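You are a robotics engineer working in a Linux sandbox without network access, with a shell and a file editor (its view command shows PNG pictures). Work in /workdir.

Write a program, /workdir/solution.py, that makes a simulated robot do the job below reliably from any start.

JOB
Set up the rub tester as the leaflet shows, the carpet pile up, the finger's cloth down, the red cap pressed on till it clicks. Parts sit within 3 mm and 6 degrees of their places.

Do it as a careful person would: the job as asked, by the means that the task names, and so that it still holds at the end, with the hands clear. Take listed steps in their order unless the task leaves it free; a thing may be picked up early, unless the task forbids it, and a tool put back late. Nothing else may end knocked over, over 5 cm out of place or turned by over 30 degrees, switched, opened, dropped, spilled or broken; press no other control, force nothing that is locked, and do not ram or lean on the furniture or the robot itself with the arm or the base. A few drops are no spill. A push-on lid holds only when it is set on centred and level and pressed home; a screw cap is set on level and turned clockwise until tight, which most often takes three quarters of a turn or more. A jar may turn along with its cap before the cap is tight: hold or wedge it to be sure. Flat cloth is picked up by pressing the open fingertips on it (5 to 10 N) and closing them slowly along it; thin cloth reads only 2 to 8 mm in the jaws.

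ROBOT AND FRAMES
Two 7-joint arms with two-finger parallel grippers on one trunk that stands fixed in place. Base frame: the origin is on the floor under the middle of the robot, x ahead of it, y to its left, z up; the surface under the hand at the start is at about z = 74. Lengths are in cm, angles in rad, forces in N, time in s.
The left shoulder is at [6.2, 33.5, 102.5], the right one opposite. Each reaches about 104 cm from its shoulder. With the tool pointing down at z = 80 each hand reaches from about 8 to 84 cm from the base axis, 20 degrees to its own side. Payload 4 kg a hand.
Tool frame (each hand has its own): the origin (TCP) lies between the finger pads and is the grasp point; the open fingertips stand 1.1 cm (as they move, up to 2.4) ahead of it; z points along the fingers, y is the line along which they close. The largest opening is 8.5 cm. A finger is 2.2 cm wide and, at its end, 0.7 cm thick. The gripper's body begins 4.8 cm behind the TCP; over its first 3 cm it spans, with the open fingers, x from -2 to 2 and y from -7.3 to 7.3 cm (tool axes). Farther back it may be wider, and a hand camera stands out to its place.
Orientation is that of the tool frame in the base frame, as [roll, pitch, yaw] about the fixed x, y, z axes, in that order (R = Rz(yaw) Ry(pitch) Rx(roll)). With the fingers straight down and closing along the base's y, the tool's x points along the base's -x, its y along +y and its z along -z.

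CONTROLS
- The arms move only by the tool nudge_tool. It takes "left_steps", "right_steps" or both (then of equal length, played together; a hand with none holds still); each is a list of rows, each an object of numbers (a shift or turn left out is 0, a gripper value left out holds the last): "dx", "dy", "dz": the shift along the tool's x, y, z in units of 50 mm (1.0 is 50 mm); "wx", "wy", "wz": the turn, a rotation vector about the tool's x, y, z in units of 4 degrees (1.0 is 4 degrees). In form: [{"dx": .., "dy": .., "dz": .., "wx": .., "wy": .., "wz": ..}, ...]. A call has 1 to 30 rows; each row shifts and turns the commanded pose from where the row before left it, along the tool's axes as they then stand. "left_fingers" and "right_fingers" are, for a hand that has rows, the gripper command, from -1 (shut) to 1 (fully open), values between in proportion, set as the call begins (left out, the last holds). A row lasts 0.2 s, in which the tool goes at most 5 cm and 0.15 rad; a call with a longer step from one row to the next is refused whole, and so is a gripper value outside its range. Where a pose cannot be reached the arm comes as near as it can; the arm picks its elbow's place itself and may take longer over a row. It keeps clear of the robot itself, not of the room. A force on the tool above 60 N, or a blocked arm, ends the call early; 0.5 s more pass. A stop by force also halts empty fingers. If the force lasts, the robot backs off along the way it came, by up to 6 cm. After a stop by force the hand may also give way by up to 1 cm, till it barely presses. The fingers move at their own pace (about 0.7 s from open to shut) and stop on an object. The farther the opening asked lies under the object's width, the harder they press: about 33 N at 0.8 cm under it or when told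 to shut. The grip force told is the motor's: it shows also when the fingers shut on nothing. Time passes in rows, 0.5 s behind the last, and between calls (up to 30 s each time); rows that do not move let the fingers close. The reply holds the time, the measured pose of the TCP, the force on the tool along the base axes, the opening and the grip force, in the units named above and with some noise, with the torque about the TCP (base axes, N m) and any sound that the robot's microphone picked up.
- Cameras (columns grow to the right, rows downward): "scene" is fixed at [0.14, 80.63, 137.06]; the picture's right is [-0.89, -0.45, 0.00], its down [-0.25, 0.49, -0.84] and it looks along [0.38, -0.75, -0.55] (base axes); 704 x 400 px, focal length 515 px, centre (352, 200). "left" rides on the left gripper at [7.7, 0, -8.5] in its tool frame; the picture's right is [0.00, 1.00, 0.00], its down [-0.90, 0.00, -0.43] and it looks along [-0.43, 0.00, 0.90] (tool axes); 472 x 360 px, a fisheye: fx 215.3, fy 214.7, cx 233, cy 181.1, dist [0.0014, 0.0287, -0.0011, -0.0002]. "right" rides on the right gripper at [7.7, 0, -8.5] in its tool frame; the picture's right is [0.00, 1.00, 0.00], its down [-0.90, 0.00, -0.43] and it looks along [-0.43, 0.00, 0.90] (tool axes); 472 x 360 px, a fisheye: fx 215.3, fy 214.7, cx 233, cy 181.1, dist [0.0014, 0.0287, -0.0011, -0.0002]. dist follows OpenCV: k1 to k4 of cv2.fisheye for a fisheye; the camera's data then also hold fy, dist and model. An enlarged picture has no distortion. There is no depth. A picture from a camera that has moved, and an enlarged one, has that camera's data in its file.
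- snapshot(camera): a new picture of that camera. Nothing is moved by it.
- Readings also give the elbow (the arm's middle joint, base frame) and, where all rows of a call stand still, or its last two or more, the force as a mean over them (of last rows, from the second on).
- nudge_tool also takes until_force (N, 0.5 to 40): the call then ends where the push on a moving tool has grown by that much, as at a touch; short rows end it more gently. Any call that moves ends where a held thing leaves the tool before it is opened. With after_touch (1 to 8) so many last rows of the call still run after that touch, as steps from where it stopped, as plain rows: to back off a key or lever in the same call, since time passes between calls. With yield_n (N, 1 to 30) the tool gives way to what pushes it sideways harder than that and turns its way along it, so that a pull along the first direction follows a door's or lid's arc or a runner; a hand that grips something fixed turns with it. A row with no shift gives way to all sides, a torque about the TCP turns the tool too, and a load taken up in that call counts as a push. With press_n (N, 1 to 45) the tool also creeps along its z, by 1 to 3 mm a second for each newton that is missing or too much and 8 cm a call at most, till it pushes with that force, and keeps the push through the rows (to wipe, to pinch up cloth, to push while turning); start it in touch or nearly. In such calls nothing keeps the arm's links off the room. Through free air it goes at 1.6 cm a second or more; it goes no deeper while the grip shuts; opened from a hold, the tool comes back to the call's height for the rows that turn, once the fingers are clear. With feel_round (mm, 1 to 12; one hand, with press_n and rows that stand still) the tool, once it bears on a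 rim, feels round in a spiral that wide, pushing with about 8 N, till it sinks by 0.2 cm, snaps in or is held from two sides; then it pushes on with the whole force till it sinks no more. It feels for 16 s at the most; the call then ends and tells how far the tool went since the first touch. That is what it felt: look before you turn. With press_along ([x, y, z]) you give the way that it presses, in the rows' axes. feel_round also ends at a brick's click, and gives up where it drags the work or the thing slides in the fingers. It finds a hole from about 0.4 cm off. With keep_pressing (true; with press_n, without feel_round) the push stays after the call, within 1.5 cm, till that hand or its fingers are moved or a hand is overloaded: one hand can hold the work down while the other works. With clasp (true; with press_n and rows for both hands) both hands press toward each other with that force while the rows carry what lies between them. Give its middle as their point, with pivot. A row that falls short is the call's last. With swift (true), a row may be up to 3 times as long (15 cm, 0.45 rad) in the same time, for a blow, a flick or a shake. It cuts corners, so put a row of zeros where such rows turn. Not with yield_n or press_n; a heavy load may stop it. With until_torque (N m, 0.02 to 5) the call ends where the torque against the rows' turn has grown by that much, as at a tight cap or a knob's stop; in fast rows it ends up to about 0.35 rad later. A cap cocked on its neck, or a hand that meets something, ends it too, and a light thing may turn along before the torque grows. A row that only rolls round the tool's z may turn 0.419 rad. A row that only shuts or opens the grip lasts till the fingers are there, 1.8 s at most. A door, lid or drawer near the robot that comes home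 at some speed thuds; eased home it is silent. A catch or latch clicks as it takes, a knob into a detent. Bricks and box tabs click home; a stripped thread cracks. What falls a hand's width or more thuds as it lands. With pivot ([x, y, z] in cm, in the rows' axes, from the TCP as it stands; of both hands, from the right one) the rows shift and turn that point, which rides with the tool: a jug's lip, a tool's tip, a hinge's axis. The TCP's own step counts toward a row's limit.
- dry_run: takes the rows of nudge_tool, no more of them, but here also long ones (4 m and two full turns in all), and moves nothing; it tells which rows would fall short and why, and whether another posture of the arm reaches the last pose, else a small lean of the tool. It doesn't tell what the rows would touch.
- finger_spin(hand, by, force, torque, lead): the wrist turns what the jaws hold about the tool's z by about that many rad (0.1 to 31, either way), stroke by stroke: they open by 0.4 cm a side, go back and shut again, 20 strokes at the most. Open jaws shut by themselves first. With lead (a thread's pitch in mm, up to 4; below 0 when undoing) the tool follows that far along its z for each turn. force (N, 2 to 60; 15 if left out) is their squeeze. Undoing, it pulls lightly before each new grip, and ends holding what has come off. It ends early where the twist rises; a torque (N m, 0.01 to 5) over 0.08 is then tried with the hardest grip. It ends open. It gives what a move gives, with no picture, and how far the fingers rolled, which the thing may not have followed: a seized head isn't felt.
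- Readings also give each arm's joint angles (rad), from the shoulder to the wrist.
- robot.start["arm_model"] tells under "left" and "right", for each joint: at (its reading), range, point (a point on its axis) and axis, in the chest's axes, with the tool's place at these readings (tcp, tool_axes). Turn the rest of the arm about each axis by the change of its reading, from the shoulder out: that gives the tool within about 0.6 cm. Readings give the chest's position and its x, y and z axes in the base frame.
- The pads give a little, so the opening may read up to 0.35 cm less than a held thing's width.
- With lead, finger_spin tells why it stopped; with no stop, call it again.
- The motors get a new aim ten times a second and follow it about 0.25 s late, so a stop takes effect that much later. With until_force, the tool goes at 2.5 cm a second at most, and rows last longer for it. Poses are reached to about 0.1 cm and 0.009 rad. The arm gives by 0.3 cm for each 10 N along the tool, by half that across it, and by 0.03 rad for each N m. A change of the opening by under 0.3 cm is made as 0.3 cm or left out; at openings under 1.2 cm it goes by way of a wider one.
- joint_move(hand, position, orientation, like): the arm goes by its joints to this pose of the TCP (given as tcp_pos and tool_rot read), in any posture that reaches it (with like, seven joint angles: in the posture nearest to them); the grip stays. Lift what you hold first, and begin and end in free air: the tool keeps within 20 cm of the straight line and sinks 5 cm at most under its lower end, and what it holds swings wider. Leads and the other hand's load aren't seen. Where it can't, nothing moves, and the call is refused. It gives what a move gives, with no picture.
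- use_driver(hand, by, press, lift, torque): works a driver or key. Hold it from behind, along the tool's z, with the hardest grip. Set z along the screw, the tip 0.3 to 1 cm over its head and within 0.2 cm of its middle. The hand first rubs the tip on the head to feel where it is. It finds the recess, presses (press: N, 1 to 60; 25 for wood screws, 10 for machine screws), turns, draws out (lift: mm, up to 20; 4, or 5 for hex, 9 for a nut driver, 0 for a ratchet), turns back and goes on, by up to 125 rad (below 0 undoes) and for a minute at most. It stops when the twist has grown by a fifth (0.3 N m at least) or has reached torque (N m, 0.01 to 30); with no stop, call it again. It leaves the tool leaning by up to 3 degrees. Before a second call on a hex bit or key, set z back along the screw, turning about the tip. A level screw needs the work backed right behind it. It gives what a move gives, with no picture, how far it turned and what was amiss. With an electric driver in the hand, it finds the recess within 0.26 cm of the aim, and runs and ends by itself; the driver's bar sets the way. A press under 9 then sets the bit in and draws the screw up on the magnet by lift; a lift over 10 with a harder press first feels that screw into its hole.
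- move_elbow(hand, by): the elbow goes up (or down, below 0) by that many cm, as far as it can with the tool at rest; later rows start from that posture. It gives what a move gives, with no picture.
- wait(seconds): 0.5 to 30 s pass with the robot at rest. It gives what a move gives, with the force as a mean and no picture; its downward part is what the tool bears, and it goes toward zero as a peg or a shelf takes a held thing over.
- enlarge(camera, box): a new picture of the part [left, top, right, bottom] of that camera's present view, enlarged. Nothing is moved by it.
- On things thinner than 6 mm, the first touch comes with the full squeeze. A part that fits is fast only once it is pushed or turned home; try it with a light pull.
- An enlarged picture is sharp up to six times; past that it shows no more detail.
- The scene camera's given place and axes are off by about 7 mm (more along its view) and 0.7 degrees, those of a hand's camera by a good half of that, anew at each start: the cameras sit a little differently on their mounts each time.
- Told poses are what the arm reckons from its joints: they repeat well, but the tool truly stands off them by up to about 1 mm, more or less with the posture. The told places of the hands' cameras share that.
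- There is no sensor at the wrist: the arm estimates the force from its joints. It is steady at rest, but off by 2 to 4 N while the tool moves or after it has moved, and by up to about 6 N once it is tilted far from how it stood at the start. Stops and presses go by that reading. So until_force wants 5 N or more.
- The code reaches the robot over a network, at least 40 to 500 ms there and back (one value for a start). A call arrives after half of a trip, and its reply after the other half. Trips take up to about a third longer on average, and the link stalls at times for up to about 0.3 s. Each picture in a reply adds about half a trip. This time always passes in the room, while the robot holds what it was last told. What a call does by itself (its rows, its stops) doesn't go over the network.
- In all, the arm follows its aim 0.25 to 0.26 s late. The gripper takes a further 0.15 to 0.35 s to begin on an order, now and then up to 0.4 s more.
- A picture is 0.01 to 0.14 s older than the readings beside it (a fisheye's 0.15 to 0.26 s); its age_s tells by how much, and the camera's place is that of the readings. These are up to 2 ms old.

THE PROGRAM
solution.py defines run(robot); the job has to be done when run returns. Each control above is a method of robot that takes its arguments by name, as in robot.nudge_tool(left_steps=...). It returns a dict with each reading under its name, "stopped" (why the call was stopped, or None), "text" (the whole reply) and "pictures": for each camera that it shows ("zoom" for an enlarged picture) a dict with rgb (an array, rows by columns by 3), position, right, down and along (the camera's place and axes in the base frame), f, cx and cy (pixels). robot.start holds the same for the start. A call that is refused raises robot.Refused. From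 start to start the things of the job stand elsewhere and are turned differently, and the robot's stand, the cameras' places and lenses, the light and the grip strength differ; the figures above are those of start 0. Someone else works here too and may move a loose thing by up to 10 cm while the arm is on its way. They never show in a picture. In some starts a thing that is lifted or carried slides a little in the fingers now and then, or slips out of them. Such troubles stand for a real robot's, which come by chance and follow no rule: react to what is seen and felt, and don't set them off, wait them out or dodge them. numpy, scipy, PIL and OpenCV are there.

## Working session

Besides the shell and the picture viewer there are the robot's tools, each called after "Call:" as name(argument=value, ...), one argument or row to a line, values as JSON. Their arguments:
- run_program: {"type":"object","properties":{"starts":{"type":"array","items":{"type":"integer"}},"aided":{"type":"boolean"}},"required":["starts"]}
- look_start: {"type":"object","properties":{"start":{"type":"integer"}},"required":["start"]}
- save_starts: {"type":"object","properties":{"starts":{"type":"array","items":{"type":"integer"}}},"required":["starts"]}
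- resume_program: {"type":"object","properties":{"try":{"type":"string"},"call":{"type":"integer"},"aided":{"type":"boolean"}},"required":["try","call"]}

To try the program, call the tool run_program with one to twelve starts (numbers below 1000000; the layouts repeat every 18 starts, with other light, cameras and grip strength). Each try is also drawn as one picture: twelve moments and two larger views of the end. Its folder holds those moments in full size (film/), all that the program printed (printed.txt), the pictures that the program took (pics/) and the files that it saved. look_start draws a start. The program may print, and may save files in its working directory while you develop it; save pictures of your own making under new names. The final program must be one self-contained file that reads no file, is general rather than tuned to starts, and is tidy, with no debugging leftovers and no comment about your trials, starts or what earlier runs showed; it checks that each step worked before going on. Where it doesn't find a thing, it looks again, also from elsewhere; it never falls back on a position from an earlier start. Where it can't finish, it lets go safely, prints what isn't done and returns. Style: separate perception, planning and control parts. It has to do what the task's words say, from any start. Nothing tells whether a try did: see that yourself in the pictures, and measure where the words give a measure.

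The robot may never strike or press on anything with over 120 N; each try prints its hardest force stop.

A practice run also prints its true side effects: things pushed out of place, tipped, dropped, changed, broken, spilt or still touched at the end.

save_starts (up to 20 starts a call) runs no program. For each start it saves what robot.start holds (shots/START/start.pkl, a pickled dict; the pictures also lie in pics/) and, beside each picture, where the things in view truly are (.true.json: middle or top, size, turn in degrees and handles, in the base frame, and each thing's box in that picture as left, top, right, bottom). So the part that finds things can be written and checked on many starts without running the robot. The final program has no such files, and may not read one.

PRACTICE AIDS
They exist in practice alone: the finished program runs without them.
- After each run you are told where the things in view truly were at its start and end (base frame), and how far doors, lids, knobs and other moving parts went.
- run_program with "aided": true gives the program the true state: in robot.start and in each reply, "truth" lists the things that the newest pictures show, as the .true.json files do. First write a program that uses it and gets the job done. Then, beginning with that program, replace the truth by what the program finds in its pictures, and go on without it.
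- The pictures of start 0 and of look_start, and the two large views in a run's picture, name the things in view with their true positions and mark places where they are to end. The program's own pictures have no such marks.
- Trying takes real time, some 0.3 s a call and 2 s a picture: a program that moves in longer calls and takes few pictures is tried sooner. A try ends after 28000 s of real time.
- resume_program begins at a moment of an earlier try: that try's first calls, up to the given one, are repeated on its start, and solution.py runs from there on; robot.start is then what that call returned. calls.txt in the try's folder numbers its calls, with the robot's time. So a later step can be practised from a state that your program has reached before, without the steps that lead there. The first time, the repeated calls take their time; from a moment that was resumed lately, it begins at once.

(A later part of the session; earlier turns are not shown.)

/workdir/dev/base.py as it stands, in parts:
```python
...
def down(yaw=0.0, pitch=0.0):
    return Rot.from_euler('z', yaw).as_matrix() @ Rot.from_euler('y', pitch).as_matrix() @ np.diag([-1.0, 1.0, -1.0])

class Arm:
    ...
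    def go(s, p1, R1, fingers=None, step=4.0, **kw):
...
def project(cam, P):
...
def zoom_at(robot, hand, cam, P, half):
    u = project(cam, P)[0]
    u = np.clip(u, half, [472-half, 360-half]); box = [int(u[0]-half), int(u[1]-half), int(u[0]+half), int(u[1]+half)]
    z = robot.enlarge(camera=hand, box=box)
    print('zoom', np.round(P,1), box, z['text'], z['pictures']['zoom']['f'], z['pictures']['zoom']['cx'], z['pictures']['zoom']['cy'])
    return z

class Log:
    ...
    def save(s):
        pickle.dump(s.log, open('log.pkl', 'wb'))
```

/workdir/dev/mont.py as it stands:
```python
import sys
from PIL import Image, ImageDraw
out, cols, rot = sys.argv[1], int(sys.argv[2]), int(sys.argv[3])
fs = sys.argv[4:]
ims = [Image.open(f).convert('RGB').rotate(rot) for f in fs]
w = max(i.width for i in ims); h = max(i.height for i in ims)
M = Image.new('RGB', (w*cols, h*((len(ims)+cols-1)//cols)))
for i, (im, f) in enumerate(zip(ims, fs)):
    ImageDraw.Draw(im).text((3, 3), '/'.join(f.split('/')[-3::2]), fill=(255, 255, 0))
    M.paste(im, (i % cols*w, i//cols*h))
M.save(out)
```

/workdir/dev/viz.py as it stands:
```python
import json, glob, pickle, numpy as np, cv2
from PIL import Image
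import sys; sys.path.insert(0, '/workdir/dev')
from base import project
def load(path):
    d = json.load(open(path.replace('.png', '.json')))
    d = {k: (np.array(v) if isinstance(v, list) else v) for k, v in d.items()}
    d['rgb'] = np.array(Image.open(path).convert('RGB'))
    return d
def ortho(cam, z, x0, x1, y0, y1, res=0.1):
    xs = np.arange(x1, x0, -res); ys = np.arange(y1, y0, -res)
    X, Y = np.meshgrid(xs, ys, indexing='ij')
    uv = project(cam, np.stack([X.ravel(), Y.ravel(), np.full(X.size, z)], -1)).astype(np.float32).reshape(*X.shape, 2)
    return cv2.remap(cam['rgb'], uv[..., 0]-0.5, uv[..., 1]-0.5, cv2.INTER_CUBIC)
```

```bash
cd /workdir; grep -v zoom runs/004_start0/printed.txt | head -30; python3 - <<'EOF'
import sys; sys.path.insert(0,'dev')
from viz import *
from scipy.spatial.transform import Rotation as Rot
log=pickle.load(open('runs/004_start0/log.pkl','rb'))
last=None
for i,(n,k,r) in enumerate(log):
    if 'left_tcp_pos' in r: last=r
    for cn,c in r['pictures'].items():
        if cn in('left',):
            R=Rot.from_euler('xyz',last['left_tool_rot']).as_matrix()
            print(i,n,np.round(R.T@(c['position']-last['left_tcp_pos']),2), np.round(R.T@c['along'],4),np.round(R.T@c['right'],4), c['age_s'])
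EOF
python3 dev/mont.py pics/a.png 4 180 runs/004_start0/pics/*zoom.png
```

```text
right [ 37 -25 110] -> [36.91, -25.03, 109.95] [3.138, 0.0, 3.141] None 2.1 []
left [ 50  17 100] -> [50.03, 17.0, 99.97] [3.138, 0.0, -3.142] None 4.2 []
  after wait [50.02, 17.02, 99.99] [3.141, 0.0, 3.142] [0.991, 0.571, 1.073, 1.504, -0.506, 1.368, -3.025]
dict_keys(['stopped', 'text', 'taken', 'pictures'])
left [58 28 92] -> [58.04, 27.96, 91.92] [-3.14, -0.004, 3.14] None 7.0 []
  after wait [58.02, 27.99, 92.04] [3.142, 0.0, -3.141] [0.639, 0.777, 1.016, 1.447, -0.668, 1.288, -2.709]
left [58 18 92] -> [58.01, 17.96, 91.99] [3.138, 0.0, -3.142] None 9.3 []
  after wait [58.0, 17.99, 92.01] [-3.141, 0.0, -3.141] [0.792, 0.812, 1.005, 1.37, -0.684, 1.325, -2.911]
left [58  7 92] -> [57.92, 6.95, 91.99] [3.136, 0.0, 3.141] None 11.6 []
  after wait [57.94, 7.0, 91.98] [-3.141, 0.0, 3.142] [0.962, 0.963, 1.178, 1.196, -0.866, 1.487, -3.061]
left [54  7 90] -> [54.04, 7.01, 90.0] [-3.139, 0.002, 1.571] None 16.2 []
  after wait [54.05, 6.97, 89.99] [-3.14, 0.002, 1.574] [0.939, 0.798, 0.852, 1.375, -0.607, 1.241, -1.616]
left [54 26 92] -> [54.04, 26.14, 92.14] [3.141, 0.005, 1.564] None 19.0 []
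  after wait [54.06, 26.1, 92.1] [-3.14, 0.0, 1.564] [0.675, 0.649, 0.885, 1.583, -0.532, 1.168, -1.241]
left [45 26 86] -> [45.09, 25.98, 85.96] [-3.141, 0.505, -3.138] None 23.6 []
  after wait [45.1, 26.0, 85.95] [3.14, 0.503, -3.14] [1.084, 0.496, 1.082, 2.461, -1.854, 0.363, -1.538]
left [45  2 88] -> [44.98, 2.03, 88.02] [3.14, 0.503, -3.14] None 28.1 []
  after wait [44.98, 2.03, 88.01] [3.14, 0.503, -3.14] [0.925, 0.485, 0.021, 1.983, -2.278, -0.511, -1.642]
left [54 10 92] -> [54.02, 9.93, 92.03] [-3.14, 0.0, -1.575] None 32.7 []
  after wait [54.05, 9.99, 92.04] [-3.14, 0.0, -1.576] [0.199, 0.677, -0.44, 1.372, -2.845, -1.155, -2.239]
[0.2, 0, 0] [53.95, 9.72, 92.0] [-3.14, 0.0, -1.576] 35.5 [-0.3, -0.5, -0.4]
[0, 0.2, 0] [53.77, 9.7, 91.87] [-3.14, 0.0, -1.576] 36.3 [-0.3, -1.7, -0.1]
[0, 0, -0.2] [53.73, 9.71, 92.16] [-3.14, 0.0, -1.576] 37.0 [0.3, -2.0, -0.2]
[0.05, 0, 0] [53.81, 9.63, 92.19] [-3.14, 0.0, -1.576] 37.8 [0.1, -0.6, -0.3]
[0, 0.05, 0] [53.8, 9.64, 92.18] [-3.14, 0.0, -1.576] 38.5 [0.1, -0.6, -0.3]
[0, 0, 0] [53.8, 9.64, 92.19] [-3.14, 0.0, -1.576] 39.3 [0.1, -0.6, -0.3]
[0, 0, 0] [53.8, 9.64, 92.19] [-3.14, 0.0, -1.576] 40.0 [0.2, -0.7, -0.4]
[-0.05, -0.05, 0] [53.8, 9.64, 92.19] [-3.14, 0.0, -1.576] 40.8 [0.2, -0.5, -0.4]
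[0, 0, 0] [53.8, 9.64, 92.19] [-3.14, 0.0, -1.576] 41.5 [0.2, -0.6, -0.4]
{'stopped': None, 'text': 'left hand would fall short: row 1 (row 1: joint 4 at its end (1 is at the shoulder); short by 11.1 cm and 0.384 rad; no clear posture reaches the last pose from here; it does with the tool turned by [-0.524, -0.087, 0.0] rad about the base axes)', 'left hand would fall short': 'row 1 (row 1: joint 4 at its end (1 is at the shoulder); short by 11.1 cm and 0.384 rad; no clear posture reaches the last pose from here; it does with the tool turned by [-0.524, -0.087, 0.0] rad about the base axes)', 'pictures': {}}
0 start [ 7.64  0.04 -8.4 ] [-0.4301  0.0015  0.9029] [ 6.0e-04  1.0e+00 -1.4e-03] 0.209
4 snapshot [ 7.65  0.04 -8.4 ] [-4.298e-01  3.000e-04  9.029e-01] [-3.e-04  1.e+00 -4.e-04] 0.209
8 snapshot [ 7.65  0.03 -8.39] [-0.4304  0.0011  0.9027] [-6.0e-04  1.0e+00 -1.6e-03] 0.182
12 snapshot [ 7.63  0.04 -8.42] [-4.298e-01  9.000e-04  9.029e-01] [-8.0e-04  1.0e+00 -1.4e-03] 0.189
16 snapshot [ 7.62  0.02 -8.41] [-0.4296  0.001   0.903 ] [-5.0e-04  1.0e+00 -1.3e-03] 0.205
20 snapshot [ 7.72  0.04 -8.42] [-0.4295 -0.0011  0.9031] [-5.0e-04  1.0e+00  1.1e-03] 0.178
25 snapshot [ 7.7   0.03 -8.43] [-4.293e-01  6.000e-04  9.031e-01] [ 9.e-04  1.e+00 -2.e-04] 0.188
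29 snapshot [ 7.66  0.04 -8.4 ] [-4.302e-01  3.000e-04  9.027e-01] [-9.e-04  1.e+00 -7.e-04] 0.191
34 snapshot [ 7.64  0.03 -8.41] [-0.4299 -0.      0.9029] [-8.e-04  1.e+00 -3.e-04] 0.178
39 snapshot [ 7.63 -0.04 -8.38] [-4.313e-01  2.000e-04  9.022e-01] [1.e-03 1.e+00 3.e-04] 0.198
```

View /workdir/pics/a.png

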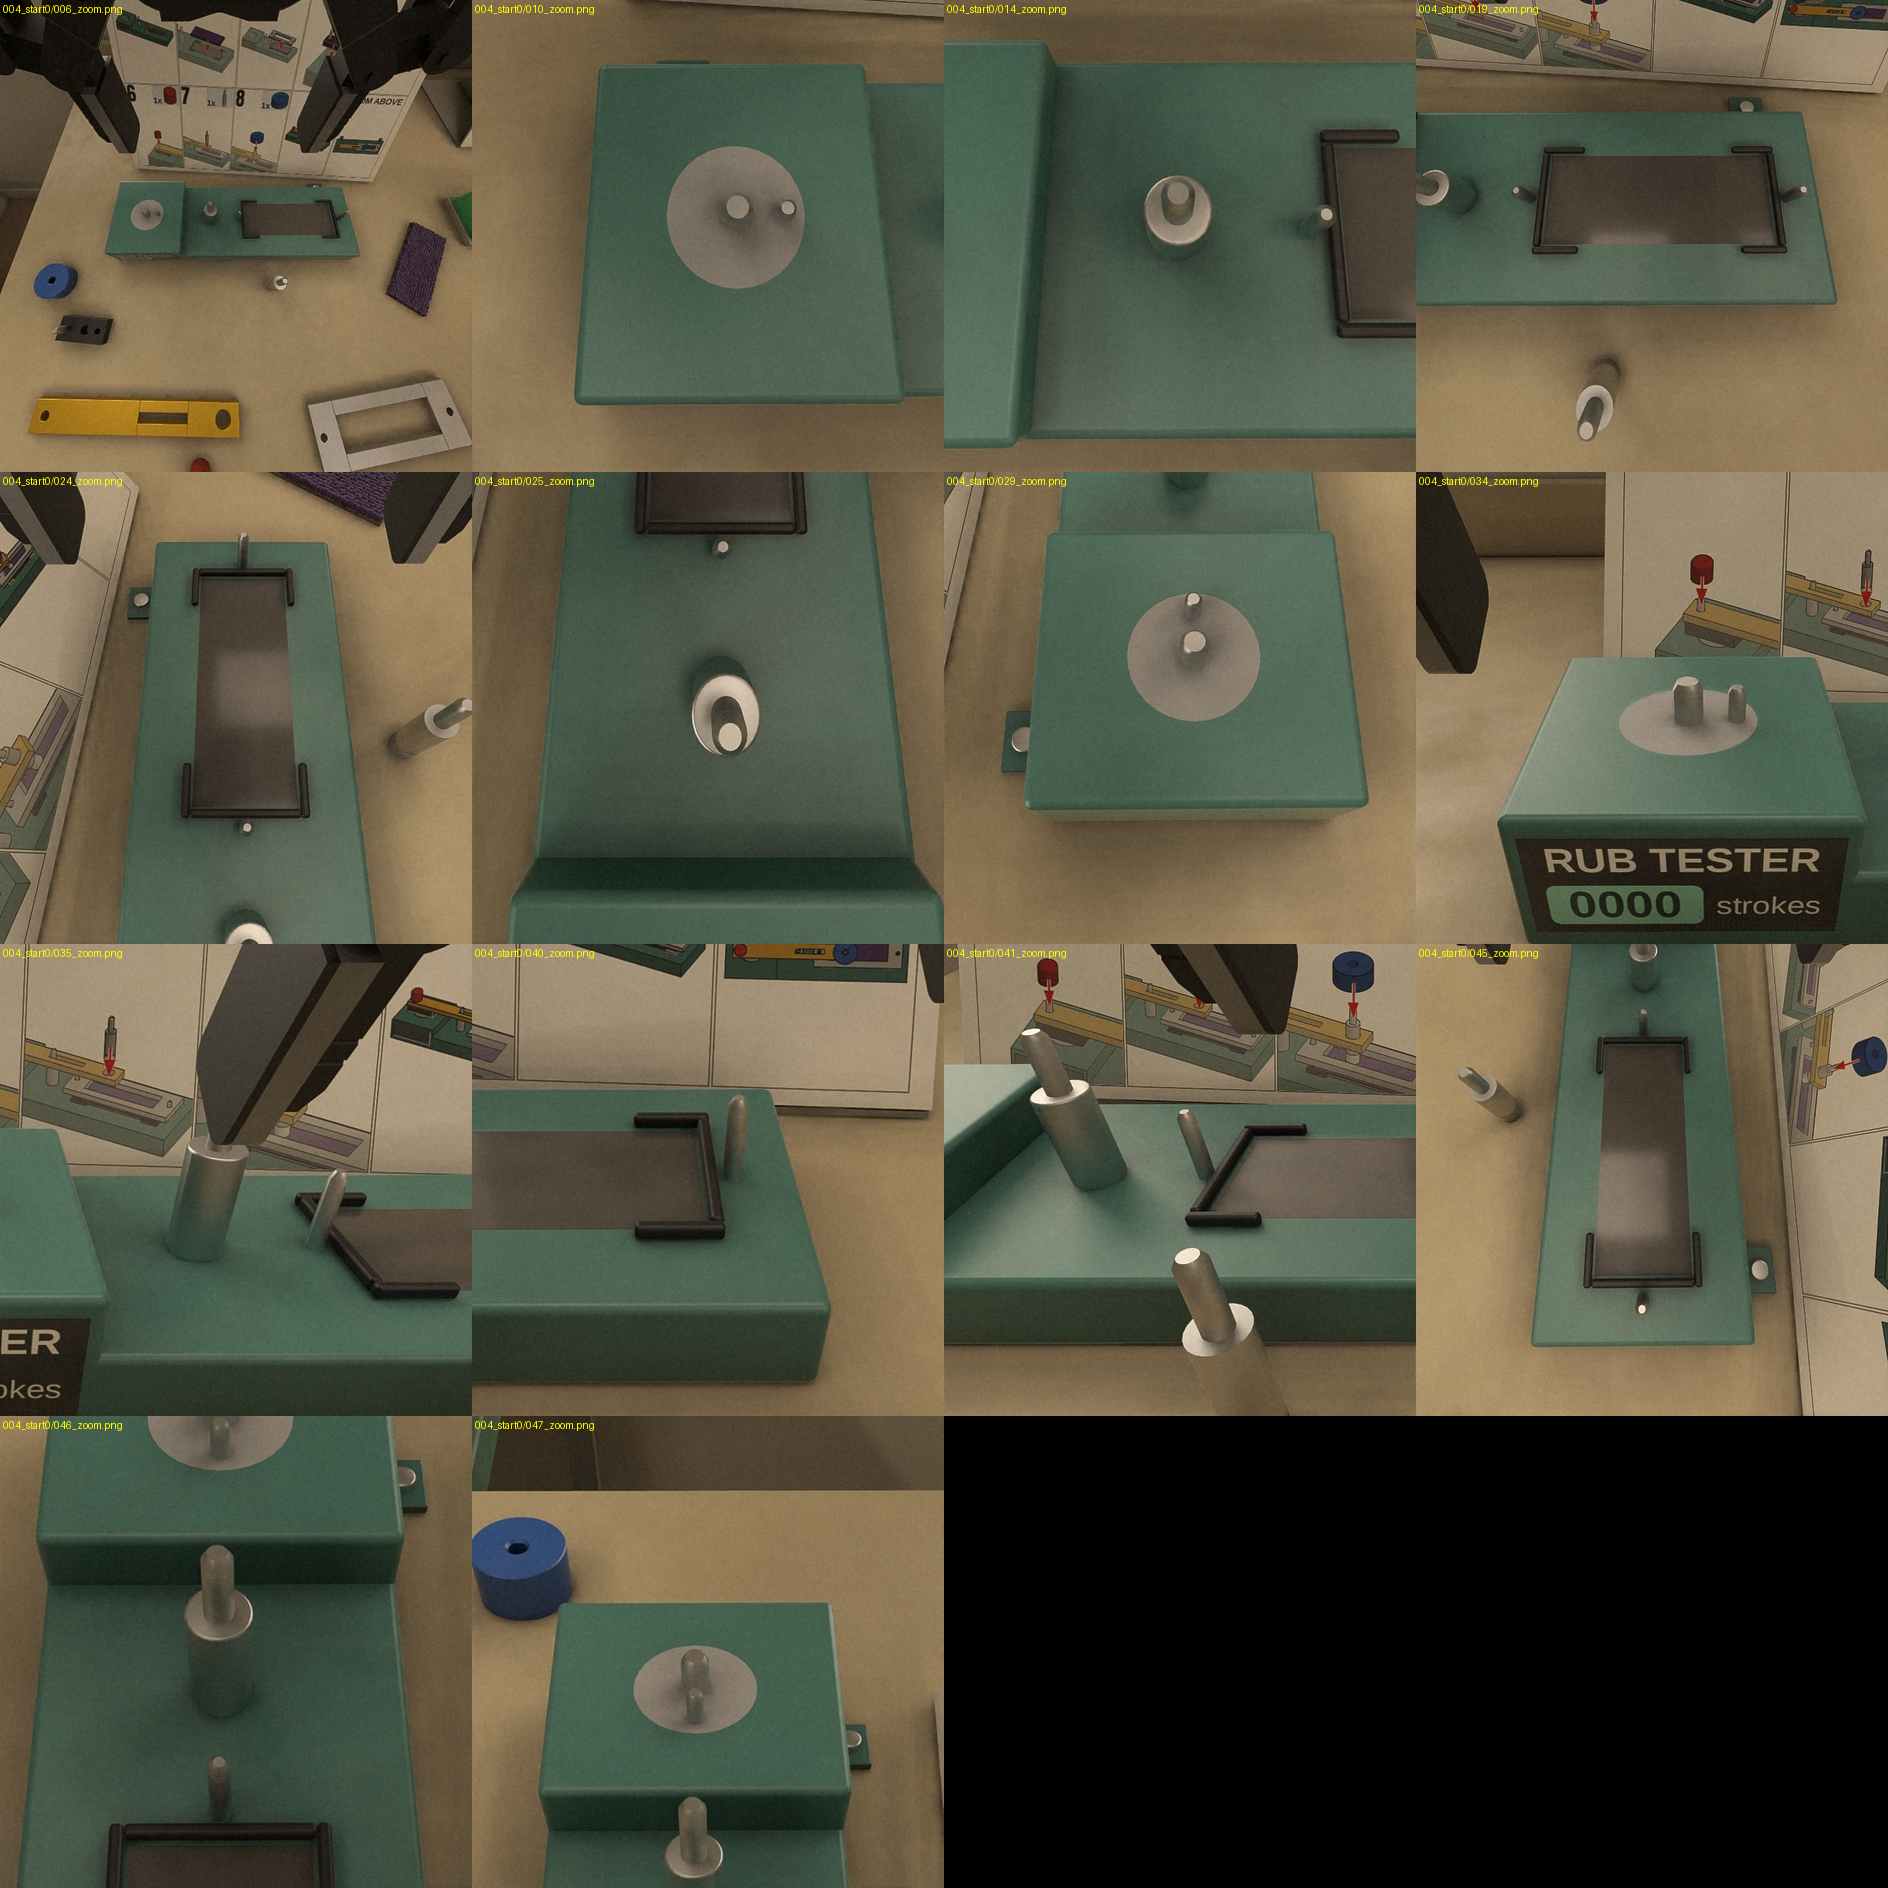

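```bash
cd /workdir; cat > dev/tri.py <<'EOF'
import sys; sys.path.insert(0,'dev')
from viz import *
from scipy.spatial.transform import Rotation as Rot
from scipy.optimize import least_squares
obs={'spindle':{10:(266,207),29:(250,170),34:(272,210)},
'drive':{10:(316,208),29:(249,127),34:(321,215)},
'disc':{10:(264,217),29:(250,185),34:(272,250),47:(223,273)},
'post':{14:(234,193),25:(258,265),41:(86,88)},
'shoulder':{14:(234,208),25:(254,241),41:(116,148),46:(218,197)},
'pin1':{14:(382,215),19:(100,190),25:(251,75),41:(241,168),24:(247,355)},
'pin2':{19:(388,190),40:(266,153),45:(226,365)},
'g1':{10:(127,67),29:(83,335),47:(359,188)},'g2':{10:(392,66),29:(105,62),47:(378,372)},'g3':{10:(104,402),29:(423,332),47:(88,188),34:(82,348)},'g4':{10:(432,402),29:(390,62),47:(68,372)},
'e1':{19:(386,113),45:(338,398),24:(157,72),40:(297,147)},'e2':{19:(420,303),45:(116,400),24:(328,72),40:(358,362)},
'fing':{19:(170,431),41:(243,312),45:(50,129)},'fingsh':{19:(179,408),41:(274,386),24:(441,248)},
}
cams={i:load(f'runs/004_start0/pics/{i:03d}_zoom.png') for o in obs.values() for i in o}
def corr(c,m):
    A=np.stack([c['right'],c['down'],c['along']],1); d=dict(c)
    d['position']=c['position']+A@m[:3]; B=A@Rot.from_rotvec(m[3:]).as_matrix()
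    d['right'],d['down'],d['along']=B.T; return d
names=list(obs)
def res(x):
    m=x[:6]; r=[m[:3]/0.4,m[3:]/0.007]
    for j,n in enumerate(names):
        for i,uv in obs[n].items(): r.append(project(corr(cams[i],m),x[6+3*j:9+3*j])[0]-(472-np.array(uv)))
    return np.concatenate(r)
x0=np.r_[np.zeros(6),np.tile([54,15,78.],len(names))]
s=least_squares(res,x0)
print(np.round(s.x[:6],4), np.sqrt(np.mean(s.fun[6:]**2)))
for j,n in enumerate(names): print(n,np.round(s.x[6+3*j:9+3*j],2))
EOF
python3 dev/tri.py
```

```text
[ 0.0319 -0.2059  0.2183  0.0015  0.0004  0.0021] 0.7024507240097645
spindle [53.55 27.04 80.38]
drive [53.54 25.45 80.2 ]
disc [53.49 27.08 78.96]
post [53.52 18.05 82.84]
shoulder [53.54 18.03 80.62]
pin1 [53.53 14.04 79.78]
pin2 [53.53 -0.94 79.83]
g1 [58.89 31.97 78.87]
g2 [58.89 22.2  78.99]
g3 [48.14 31.94 78.93]
g4 [48.14 22.24 79.  ]
e1 [58.95 -2.85 76.81]
e2 [48.15 -2.83 76.94]
fing [44.45  9.49 81.6 ]
fingsh [44.43  9.47 79.19]
```

```bash
cd /workdir; cat dev/base.py > solution.py; cat >> solution.py <<'EOF'

def run(robot):
    robot = Log(robot)
    try: main(robot)
    finally: robot.save()

def main(robot):
    L = Arm(robot, 'left'); R = Arm(robot, 'right')
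    r = R.go([37, -25, 110], down())
    L.last = r
    def view(p, Rm, targets):
        L.go(p, Rm)
        L.last = robot.wait(seconds=0.5)
        s = robot.snapshot(camera='left'); cam = s['pictures']['left']
        for t, h in targets: zoom_at(robot, 'left', cam, t, h)
    d = np.radians
    view([39, 34.4, 92], down(d(-90)), [([39.1,34.4,76], 45), ([45,39.7,75], 45)])
    view([30.5, 28, 86], down(d(-90)), [([30.5,34,75], 70), ([30.5,20,75], 60), ([25.7,19,75], 35)])
    view([30.5, 14, 86], down(d(-90)), [([30.5,20,75], 75), ([25.7,19,75], 35)])
    view([44.4, 16, 88], down(d(-90)), [([44.4,9.4,78], 45)])
    view([29.8, -5, 88], down(d(-90)), [([29.8,-2,75], 90), ([29.8, 5, 75], 50)])
    view([36, -4, 84], down(d(-170)), [([29.8,-2,75], 100)])
    view([46, -10, 86], down(d(-110)), [([47.1,-12.5,75], 80)])
    view([38, 8, 90], down(d(-90)), [])
    for i in range(12):
        r = robot.nudge_tool(left_steps=[dict(dx=0.02/5)])
        print(r['left_tcp_pos'], r['left_tool_rot'])
    L.last = r
    for g in (0.5, 0, -0.5, -1):
        L.go([38, 8, 79], down(d(-90)), fingers=g)
        L.last = robot.wait(seconds=1)
        robot.snapshot(camera='left')
        r = L.go([38, 8, 75], down(d(-90)), step=0.2, until_force=6)
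        print(r['left_opening'], r['left_wrist_force'])
        L.last = r = robot.wait(seconds=1)
        print(r['left_tcp_pos'], r['left_wrist_force'])
        if g == -1: print(r['text'])
        r = robot.nudge_tool(left_steps=[dict(dz=-1/5)]*2); L.last = r
        print('up 2', r['left_tcp_pos'])
EOF
```

```text
(no output)
```

Call:
run_program(
  starts=[0],
)

```text
start 0: the program ran to its end; ended at 74 s after 73 calls; force stops 0; side effects: none; picture: runs/005_start0/film.png
truly, at the start (base frame, cm): purple carpet specimen middle [47.1, -12.5, 74.5], turned 145.0 degrees; hold-down frame middle [29.8, -2.0, 74.4], turned -82.0 degrees; crank block middle [39.1, 34.4, 76.1], turned -95.0 degrees; rubbing arm middle [30.5, 26.4, 74.5], turned -91.0 degrees; rubbing finger middle [44.4, 9.4, 77.8], turned -80.0 degrees; blue ring weight middle [45.0, 39.7, 75.1], turned -85.0 degrees; red retaining cap middle [25.7, 19.0, 75.2], turned 162.0 degrees; green tube plug middle [36.6, -25.3, 74.7], turned 179.0 degrees; yellow tube plug middle [44.6, -25.3, 74.7], turned 179.0 degrees; green tube plug middle [28.6, -25.3, 74.7], turned 179.0 degrees; leaflet middle [72.3, 10.2, 87.3], turned -94.0 degrees
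truly, at the end (base frame, cm): purple carpet specimen middle [47.1, -12.5, 74.5], turned 145.0 degrees; hold-down frame middle [29.8, -2.0, 74.4], turned -82.0 degrees; crank block middle [39.1, 34.4, 76.1], turned -95.0 degrees; rubbing arm middle [30.5, 26.4, 74.5], turned -91.0 degrees; rubbing finger middle [44.4, 9.4, 77.8], turned -80.0 degrees; blue ring weight middle [45.0, 39.7, 75.1], turned -85.0 degrees; red retaining cap middle [25.7, 19.0, 75.2], turned 162.0 degrees; leaflet middle [72.3, 10.2, 87.3], turned -94.0 degrees; green tube plug middle [36.6, -25.3, 74.7], turned 179.0 degrees; yellow tube plug middle [44.6, -25.3, 74.7], turned 179.0 degrees; green tube plug middle [28.6, -25.3, 74.7], turned 179.0 degrees; blue tube plug middle [40.6, -43.3, 74.7], turned 179.0 degrees; blue tube plug middle [32.6, -43.3, 74.7], turned 179.0 degrees
1.571]
[37.99, 8.19, 89.99] [3.142, 0.002, 1.571]
[37.98, 8.19, 89.99] [3.142, 0.002, 1.571]
[37.98, 8.19, 89.99] [3.142, 0.002, 1.571]
[37.99, 8.19, 89.99] [3.142, 0.002, 1.571]
left [38  8 79] -> [38.0, 8.01, 78.98] [-3.14, 0.002, 1.569] None 38.8 []
left [38  8 75] -> [38.05, 7.99, 76.48] [3.133, 0.004, 1.569] stopped in row 16 (left hand): the force on the tool changed by as much as was asked; the commanded pose now lies on the row's line, as far along as the tool got 44.2 []
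6.45 [-0.5, 0.5, 0.5]
[38.01, 8.0, 76.5] [0.1, 0.2, 0.8]
up 2 [38.03, 8.02, 78.5]
left [38  8 79] -> [37.99, 7.99, 78.98] [-3.14, 0.0, 1.578] None 47.9 []
left [38  8 75] -> [37.98, 7.98, 76.22] [-3.14, 0.0, 1.569] stopped in row 17 (left hand): the force on the tool changed by as much as was asked; the commanded pose now lies on the row's line, as far along as the tool got 53.4 []
4.24 [-0.2, 0.1, 0.9]
[37.98, 7.98, 76.22] [0.1, 0.1, 0.5]
up 2 [37.98, 7.99, 78.21]
left [38  8 79] -> [37.97, 8.0, 78.96] [-3.14, 0.0, 1.569] None 57.1 []
left [38  8 75] -> [38.01, 8.06, 76.43] [-3.14, 0.0, 1.569] stopped in row 15 (left hand): the force on the tool changed by as much as was asked; the commanded pose now lies on the row's line, as far along as the tool got 62.3 []
2.13 [-0.6, -0.1, 0.8]
[38.02, 8.03, 76.43] [-0.4, -0.4, 0.3]
up 2 [38.02, 8.05, 78.44]
left [38  8 79] -> [37.98, 7.94, 78.99] [3.142, 0.0, 1.578] None 66.0 []
left [38  8 75] -> [37.96, 8.0, 76.4] [-3.14, 0.0, 1.569] stopped in row 16 (left hand): the force on the tool changed by as much as was asked; the commanded pose now lies on the row's line, as far along as the tool got 71.3 []
0.0 [0.9, -0.4, 1.5]
[37.96, 7.96, 76.4] [0.8, -0.8, 0.8]
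clock: 72.9
left_tcp_pos: [37.96, 7.96, 76.4]
left_tool_rot: [-3.14, 0.0, 1.569]
left_wrist_force: [0.8, -0.8, 0.8]
left_mean force: [0.77, -0.77, 0.87]
left_ft_torque: [0.05, 0.07, 0.01]
left_opening: 0.0
left_grip_force: 23.9
left_joint angles: [0.88, 0.688, 0.312, 2.002, -0.41, 0.515, -1.843]
left_elbow: [23.51, 12.71, 134.91]
right_tcp_pos: [36.92, -24.97, 109.96]
right_tool_rot: [-3.142, 0.0, -3.142]
right_wrist_force: [-1.5, -1.0, -1.4]
right_mean force: [-1.5, -1.01, -1.37]
right_ft_torque: [0.2, -0.19, 0.03]
right_opening: 8.53
right_grip_force: 0.1
right_joint angles: [0.412, 0.012, 0.166, 1.674, -0.003, 1.456, 2.896]
right_elbow: [6.79, -33.2, 144.59]
chest position: [0.0, -0.01, 102.49]
chest axes: [[1.0, 0.0, 0.0], [0.0, 1.0, 0.0], [0.0, 0.0, 1.0]]
up 2 [37.95, 7.96, 78.4]
```

```bash
cd /workdir; grep -v zoom runs/005_start0/printed.txt | head -22; python3 dev/mont.py pics/a.png 4 180 runs/005_start0/pics/*zoom.png; python3 dev/mont.py pics/b.png 3 180 runs/005_start0/pics/000_left.png $(ls runs/005_start0/pics/*left.png | tail -4)
```

```text
right [ 37 -25 110] -> [36.9, -25.01, 109.98] [3.138, 0.0, 3.141] None 2.1 []
left [39.  34.4 92. ] -> [38.99, 34.37, 91.97] [-3.14, -0.002, 1.566] None 5.5 []
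left [30.5 28.  86. ] -> [30.52, 27.98, 85.89] [3.141, -0.002, 1.569] None 8.1 []
left [30.5 14.  86. ] -> [30.49, 13.96, 86.04] [3.138, 0.0, 1.571] None 10.9 []
left [44.4 16.  88. ] -> [44.54, 16.07, 87.98] [3.14, 0.002, 1.571] None 13.6 []
left [29.8 -5.  88. ] -> [29.88, -5.01, 87.99] [3.14, -0.009, 1.574] None 16.7 []
left [36 -4 84] -> [35.97, -3.98, 83.97] [-3.142, 0.005, 0.176] None 20.9 []
left [ 46 -10  86] -> [46.01, -10.08, 85.95] [-3.138, -0.003, 1.22] None 24.5 []
left [38  8 90] -> [37.99, 8.04, 90.03] [3.14, 0.007, 1.571] None 27.4 []
[38.0, 7.95, 89.99] [3.142, 0.002, 1.571]
[37.97, 8.05, 89.98] [3.142, 0.002, 1.571]
[37.96, 8.05, 90.0] [3.142, 0.002, 1.571]
[37.96, 8.05, 89.99] [3.142, 0.002, 1.571]
[37.96, 8.05, 89.99] [3.142, 0.002, 1.569]
[37.96, 8.05, 89.99] [3.142, 0.002, 1.571]
[37.96, 8.05, 89.99] [3.142, 0.002, 1.571]
[37.99, 8.2, 89.99] [3.142, 0.002, 1.571]
[37.99, 8.19, 89.99] [3.142, 0.002, 1.571]
[37.98, 8.19, 89.99] [3.142, 0.002, 1.571]
[37.98, 8.19, 89.99] [3.142, 0.002, 1.571]
[37.99, 8.19, 89.99] [3.142, 0.002, 1.571]
left [38  8 79] -> [38.0, 8.01, 78.98] [-3.14, 0.002, 1.569] None 38.8 []
```

View /workdir/pics/a.png

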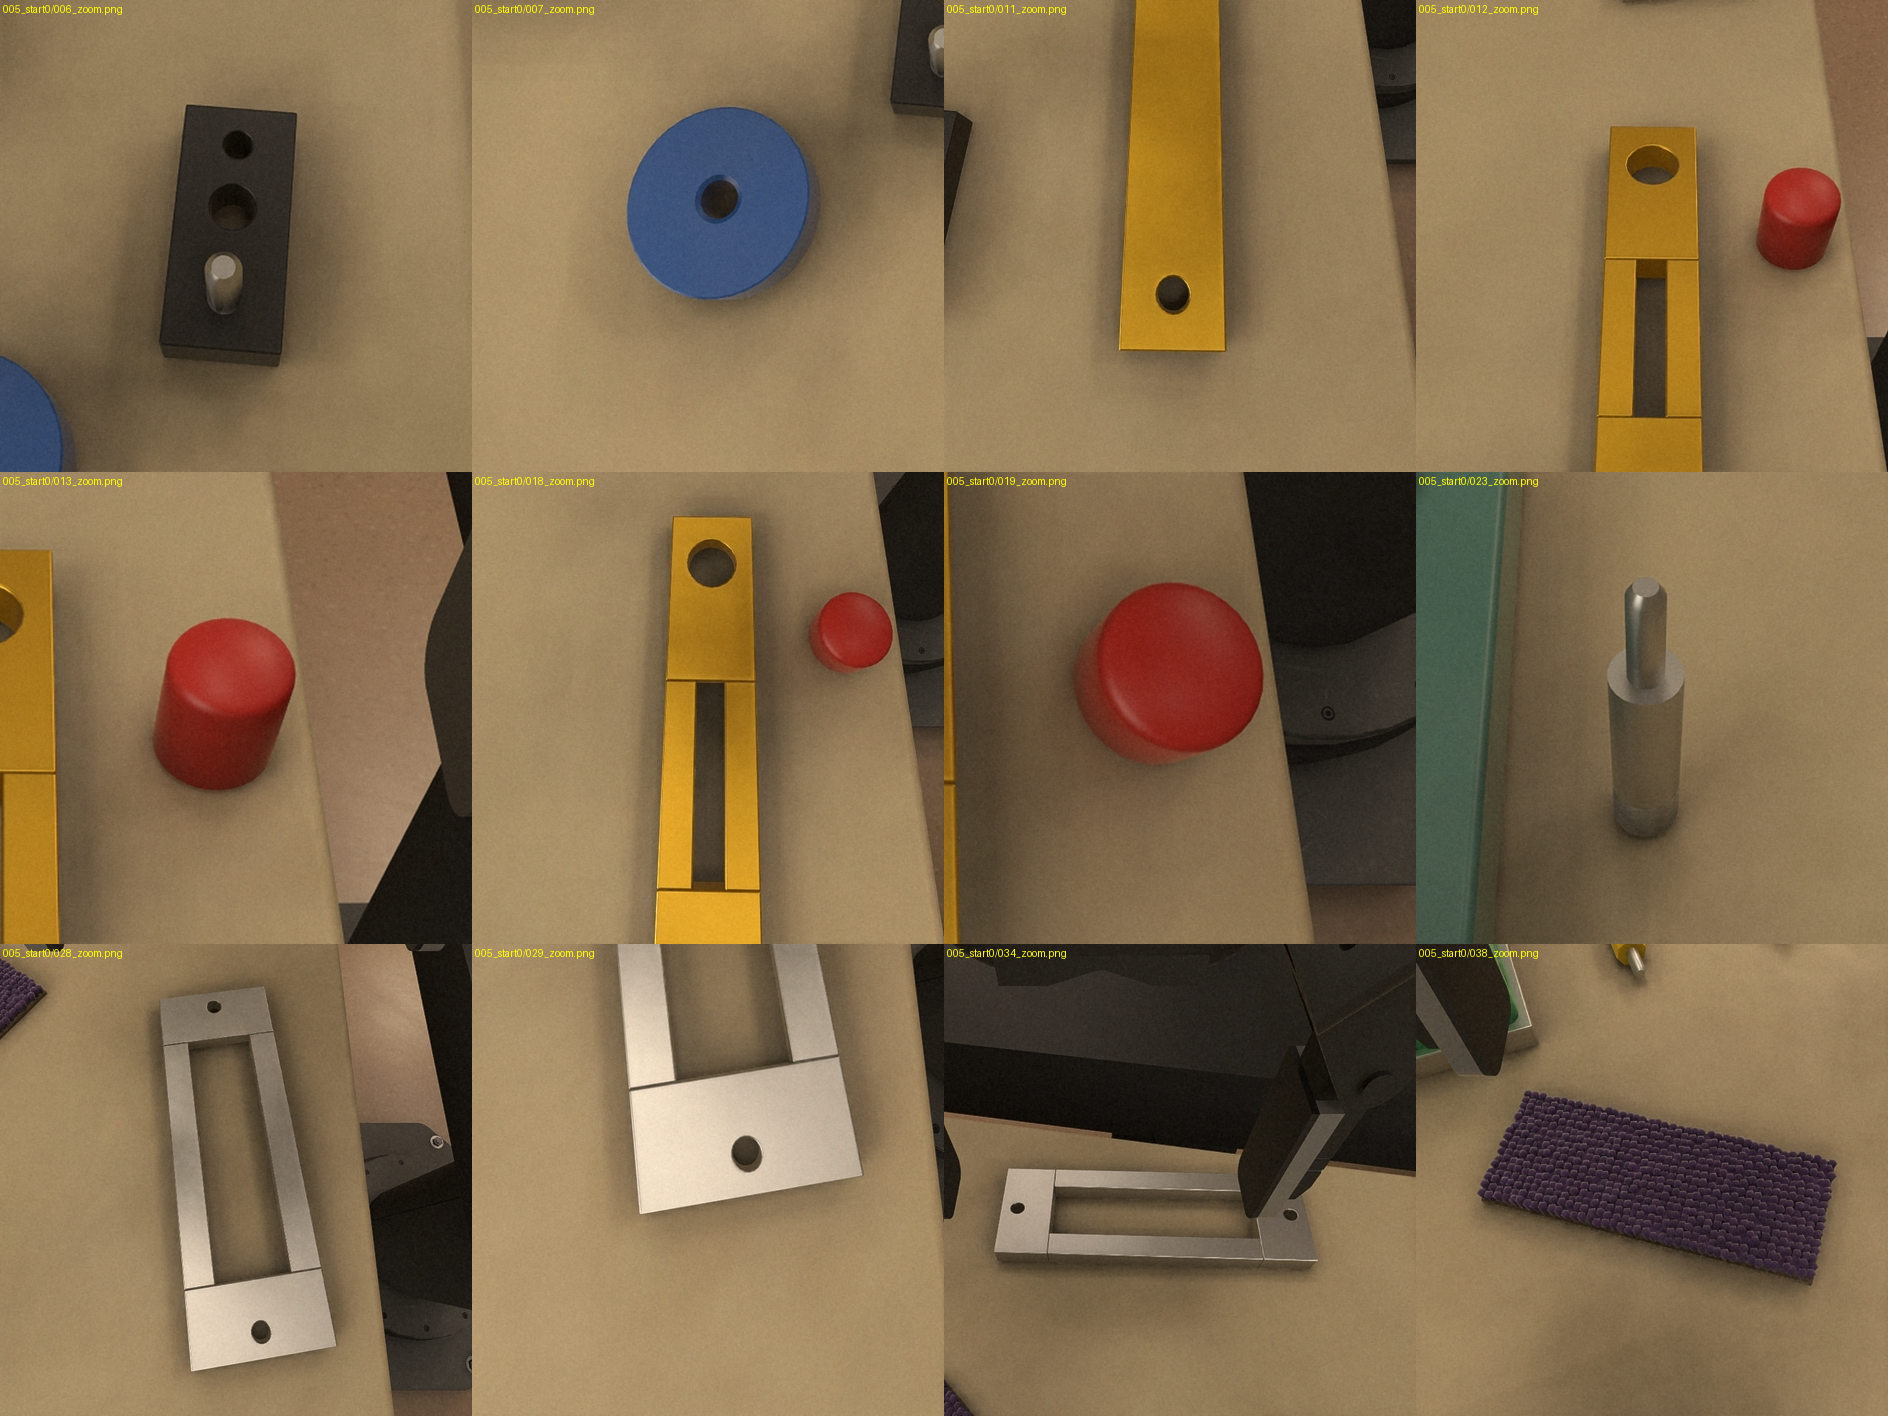

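View /workdir/pics/b.png

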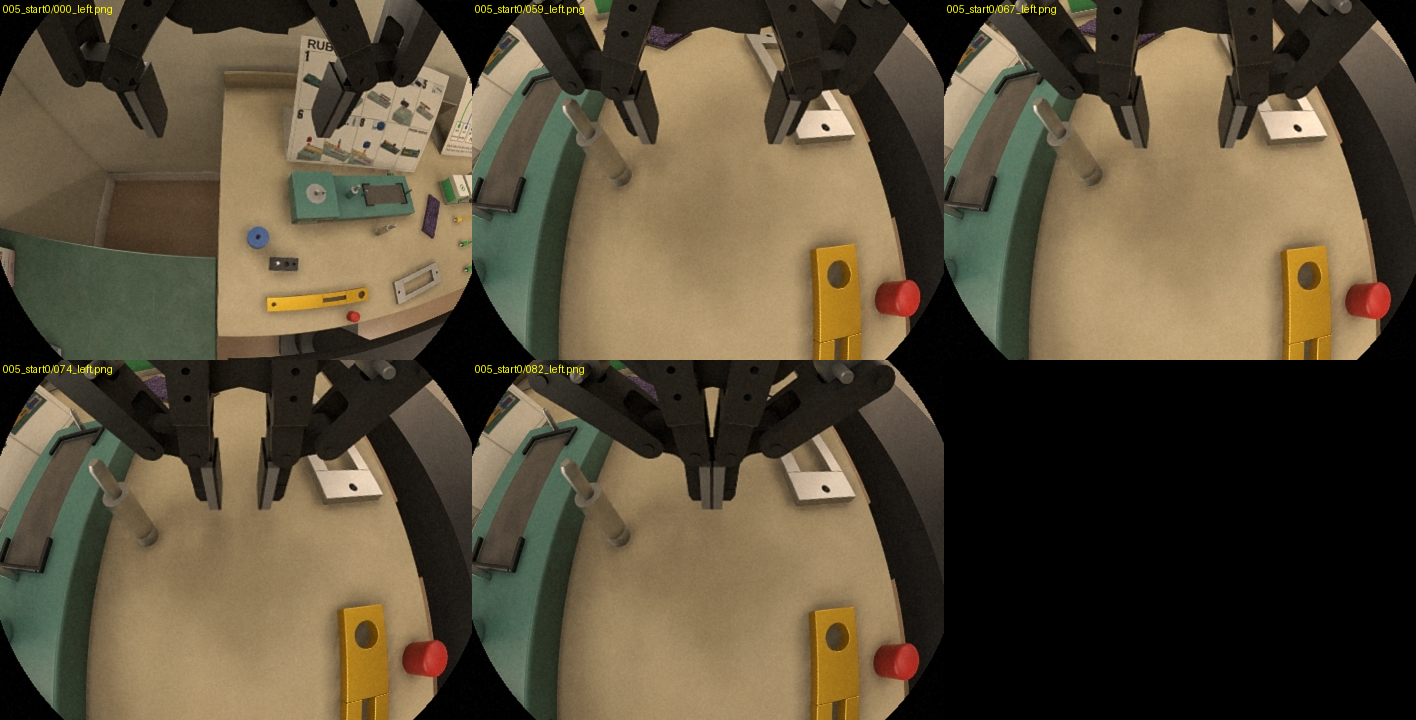

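```bash
cd /workdir; df -h . | tail -1; cat >> dev/viz.py <<'EOF'
from scipy.spatial.transform import Rotation as Rot
def corr(c,m):
    A=np.stack([c['right'],c['down'],c['along']],1); d=dict(c); m=np.array(m)
    d['position']=c['position']+A@m[:3]; B=A@Rot.from_rotvec(m[3:]).as_matrix()
    d['right'],d['down'],d['along']=B.T; return d
def plan(cam, c, yaw, z, hx, hy, res=0.02, grid=True):
    xs=np.arange(-hx,hx,res); ys=np.arange(hy,-hy,-res)
    X,Y=np.meshgrid(xs,ys); a=np.radians(yaw)
    P=np.stack([c[0]+np.cos(a)*X-np.sin(a)*Y,c[1]+np.sin(a)*X+np.cos(a)*Y,np.full(X.shape,z)],-1)
    uv=project(cam,P.reshape(-1,3)).astype(np.float32).reshape(*X.shape,2)
    im=cv2.remap(cam['rgb'],uv[...,0]-.5,uv[...,1]-.5,cv2.INTER_CUBIC)
    im=np.clip(255*(im/255.)**0.7,0,255).astype(np.uint8)
    if grid:
        for x in range(-int(hx),int(hx)+1):
            for y in range(-int(hy),int(hy)+1):
                cv2.circle(im,(int(round((x+hx)/res)),int(round((hy-y)/res))),2 if x and y else 3,(0,255,0),-1)
    return im
def stack(ims,path):
    w=max(i.shape[1] for i in ims)
    Image.fromarray(np.vstack([np.pad(i,((0,4),(0,w-i.shape[1]),(0,0))) for i in ims])).save(path)
EOF
python3 - <<'EOF'
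import sys; sys.path.insert(0,'dev')
from viz import *
m=[ 0.0319,-0.2059,0.2183,0.0015,0.0004,0.0021]
L=lambda r,i: corr(load(f'runs/{r:03d}_start0/pics/{i:03d}_zoom.png'),m)
ims=[plan(L(5,11),(30.5,26.4),-91,75,12.5,2,1/60),plan(L(5,18),(30.5,26.4),-91,75,12.5,2,1/60),plan(L(5,28),(29.8,-2),-82,74.9,12.5,3.5,1/60),
np.hstack([plan(L(3,18),(39.1,34.4),-95,75.6,4,2.5,1/60),plan(L(3,26),(45,39.7),-95,76.2,3,2.5,1/60),plan(L(3,29),(25.7,19),-95,76.4,2,2.5,1/60),plan(L(3,18),(39.1,34.4),-95,78.2,3.5,2.5,1/60)]),
np.hstack([plan(L(4,10),(53.53,27.05),-90,79,3,3.5,1/60),plan(L(4,19),(53.53,6.55),-90,77.2,9,3.5,1/60)])]
stack(ims,'pics/a.png')
EOF
```

```text
/dev/vda        252G  1.5G   80G   2% /
```

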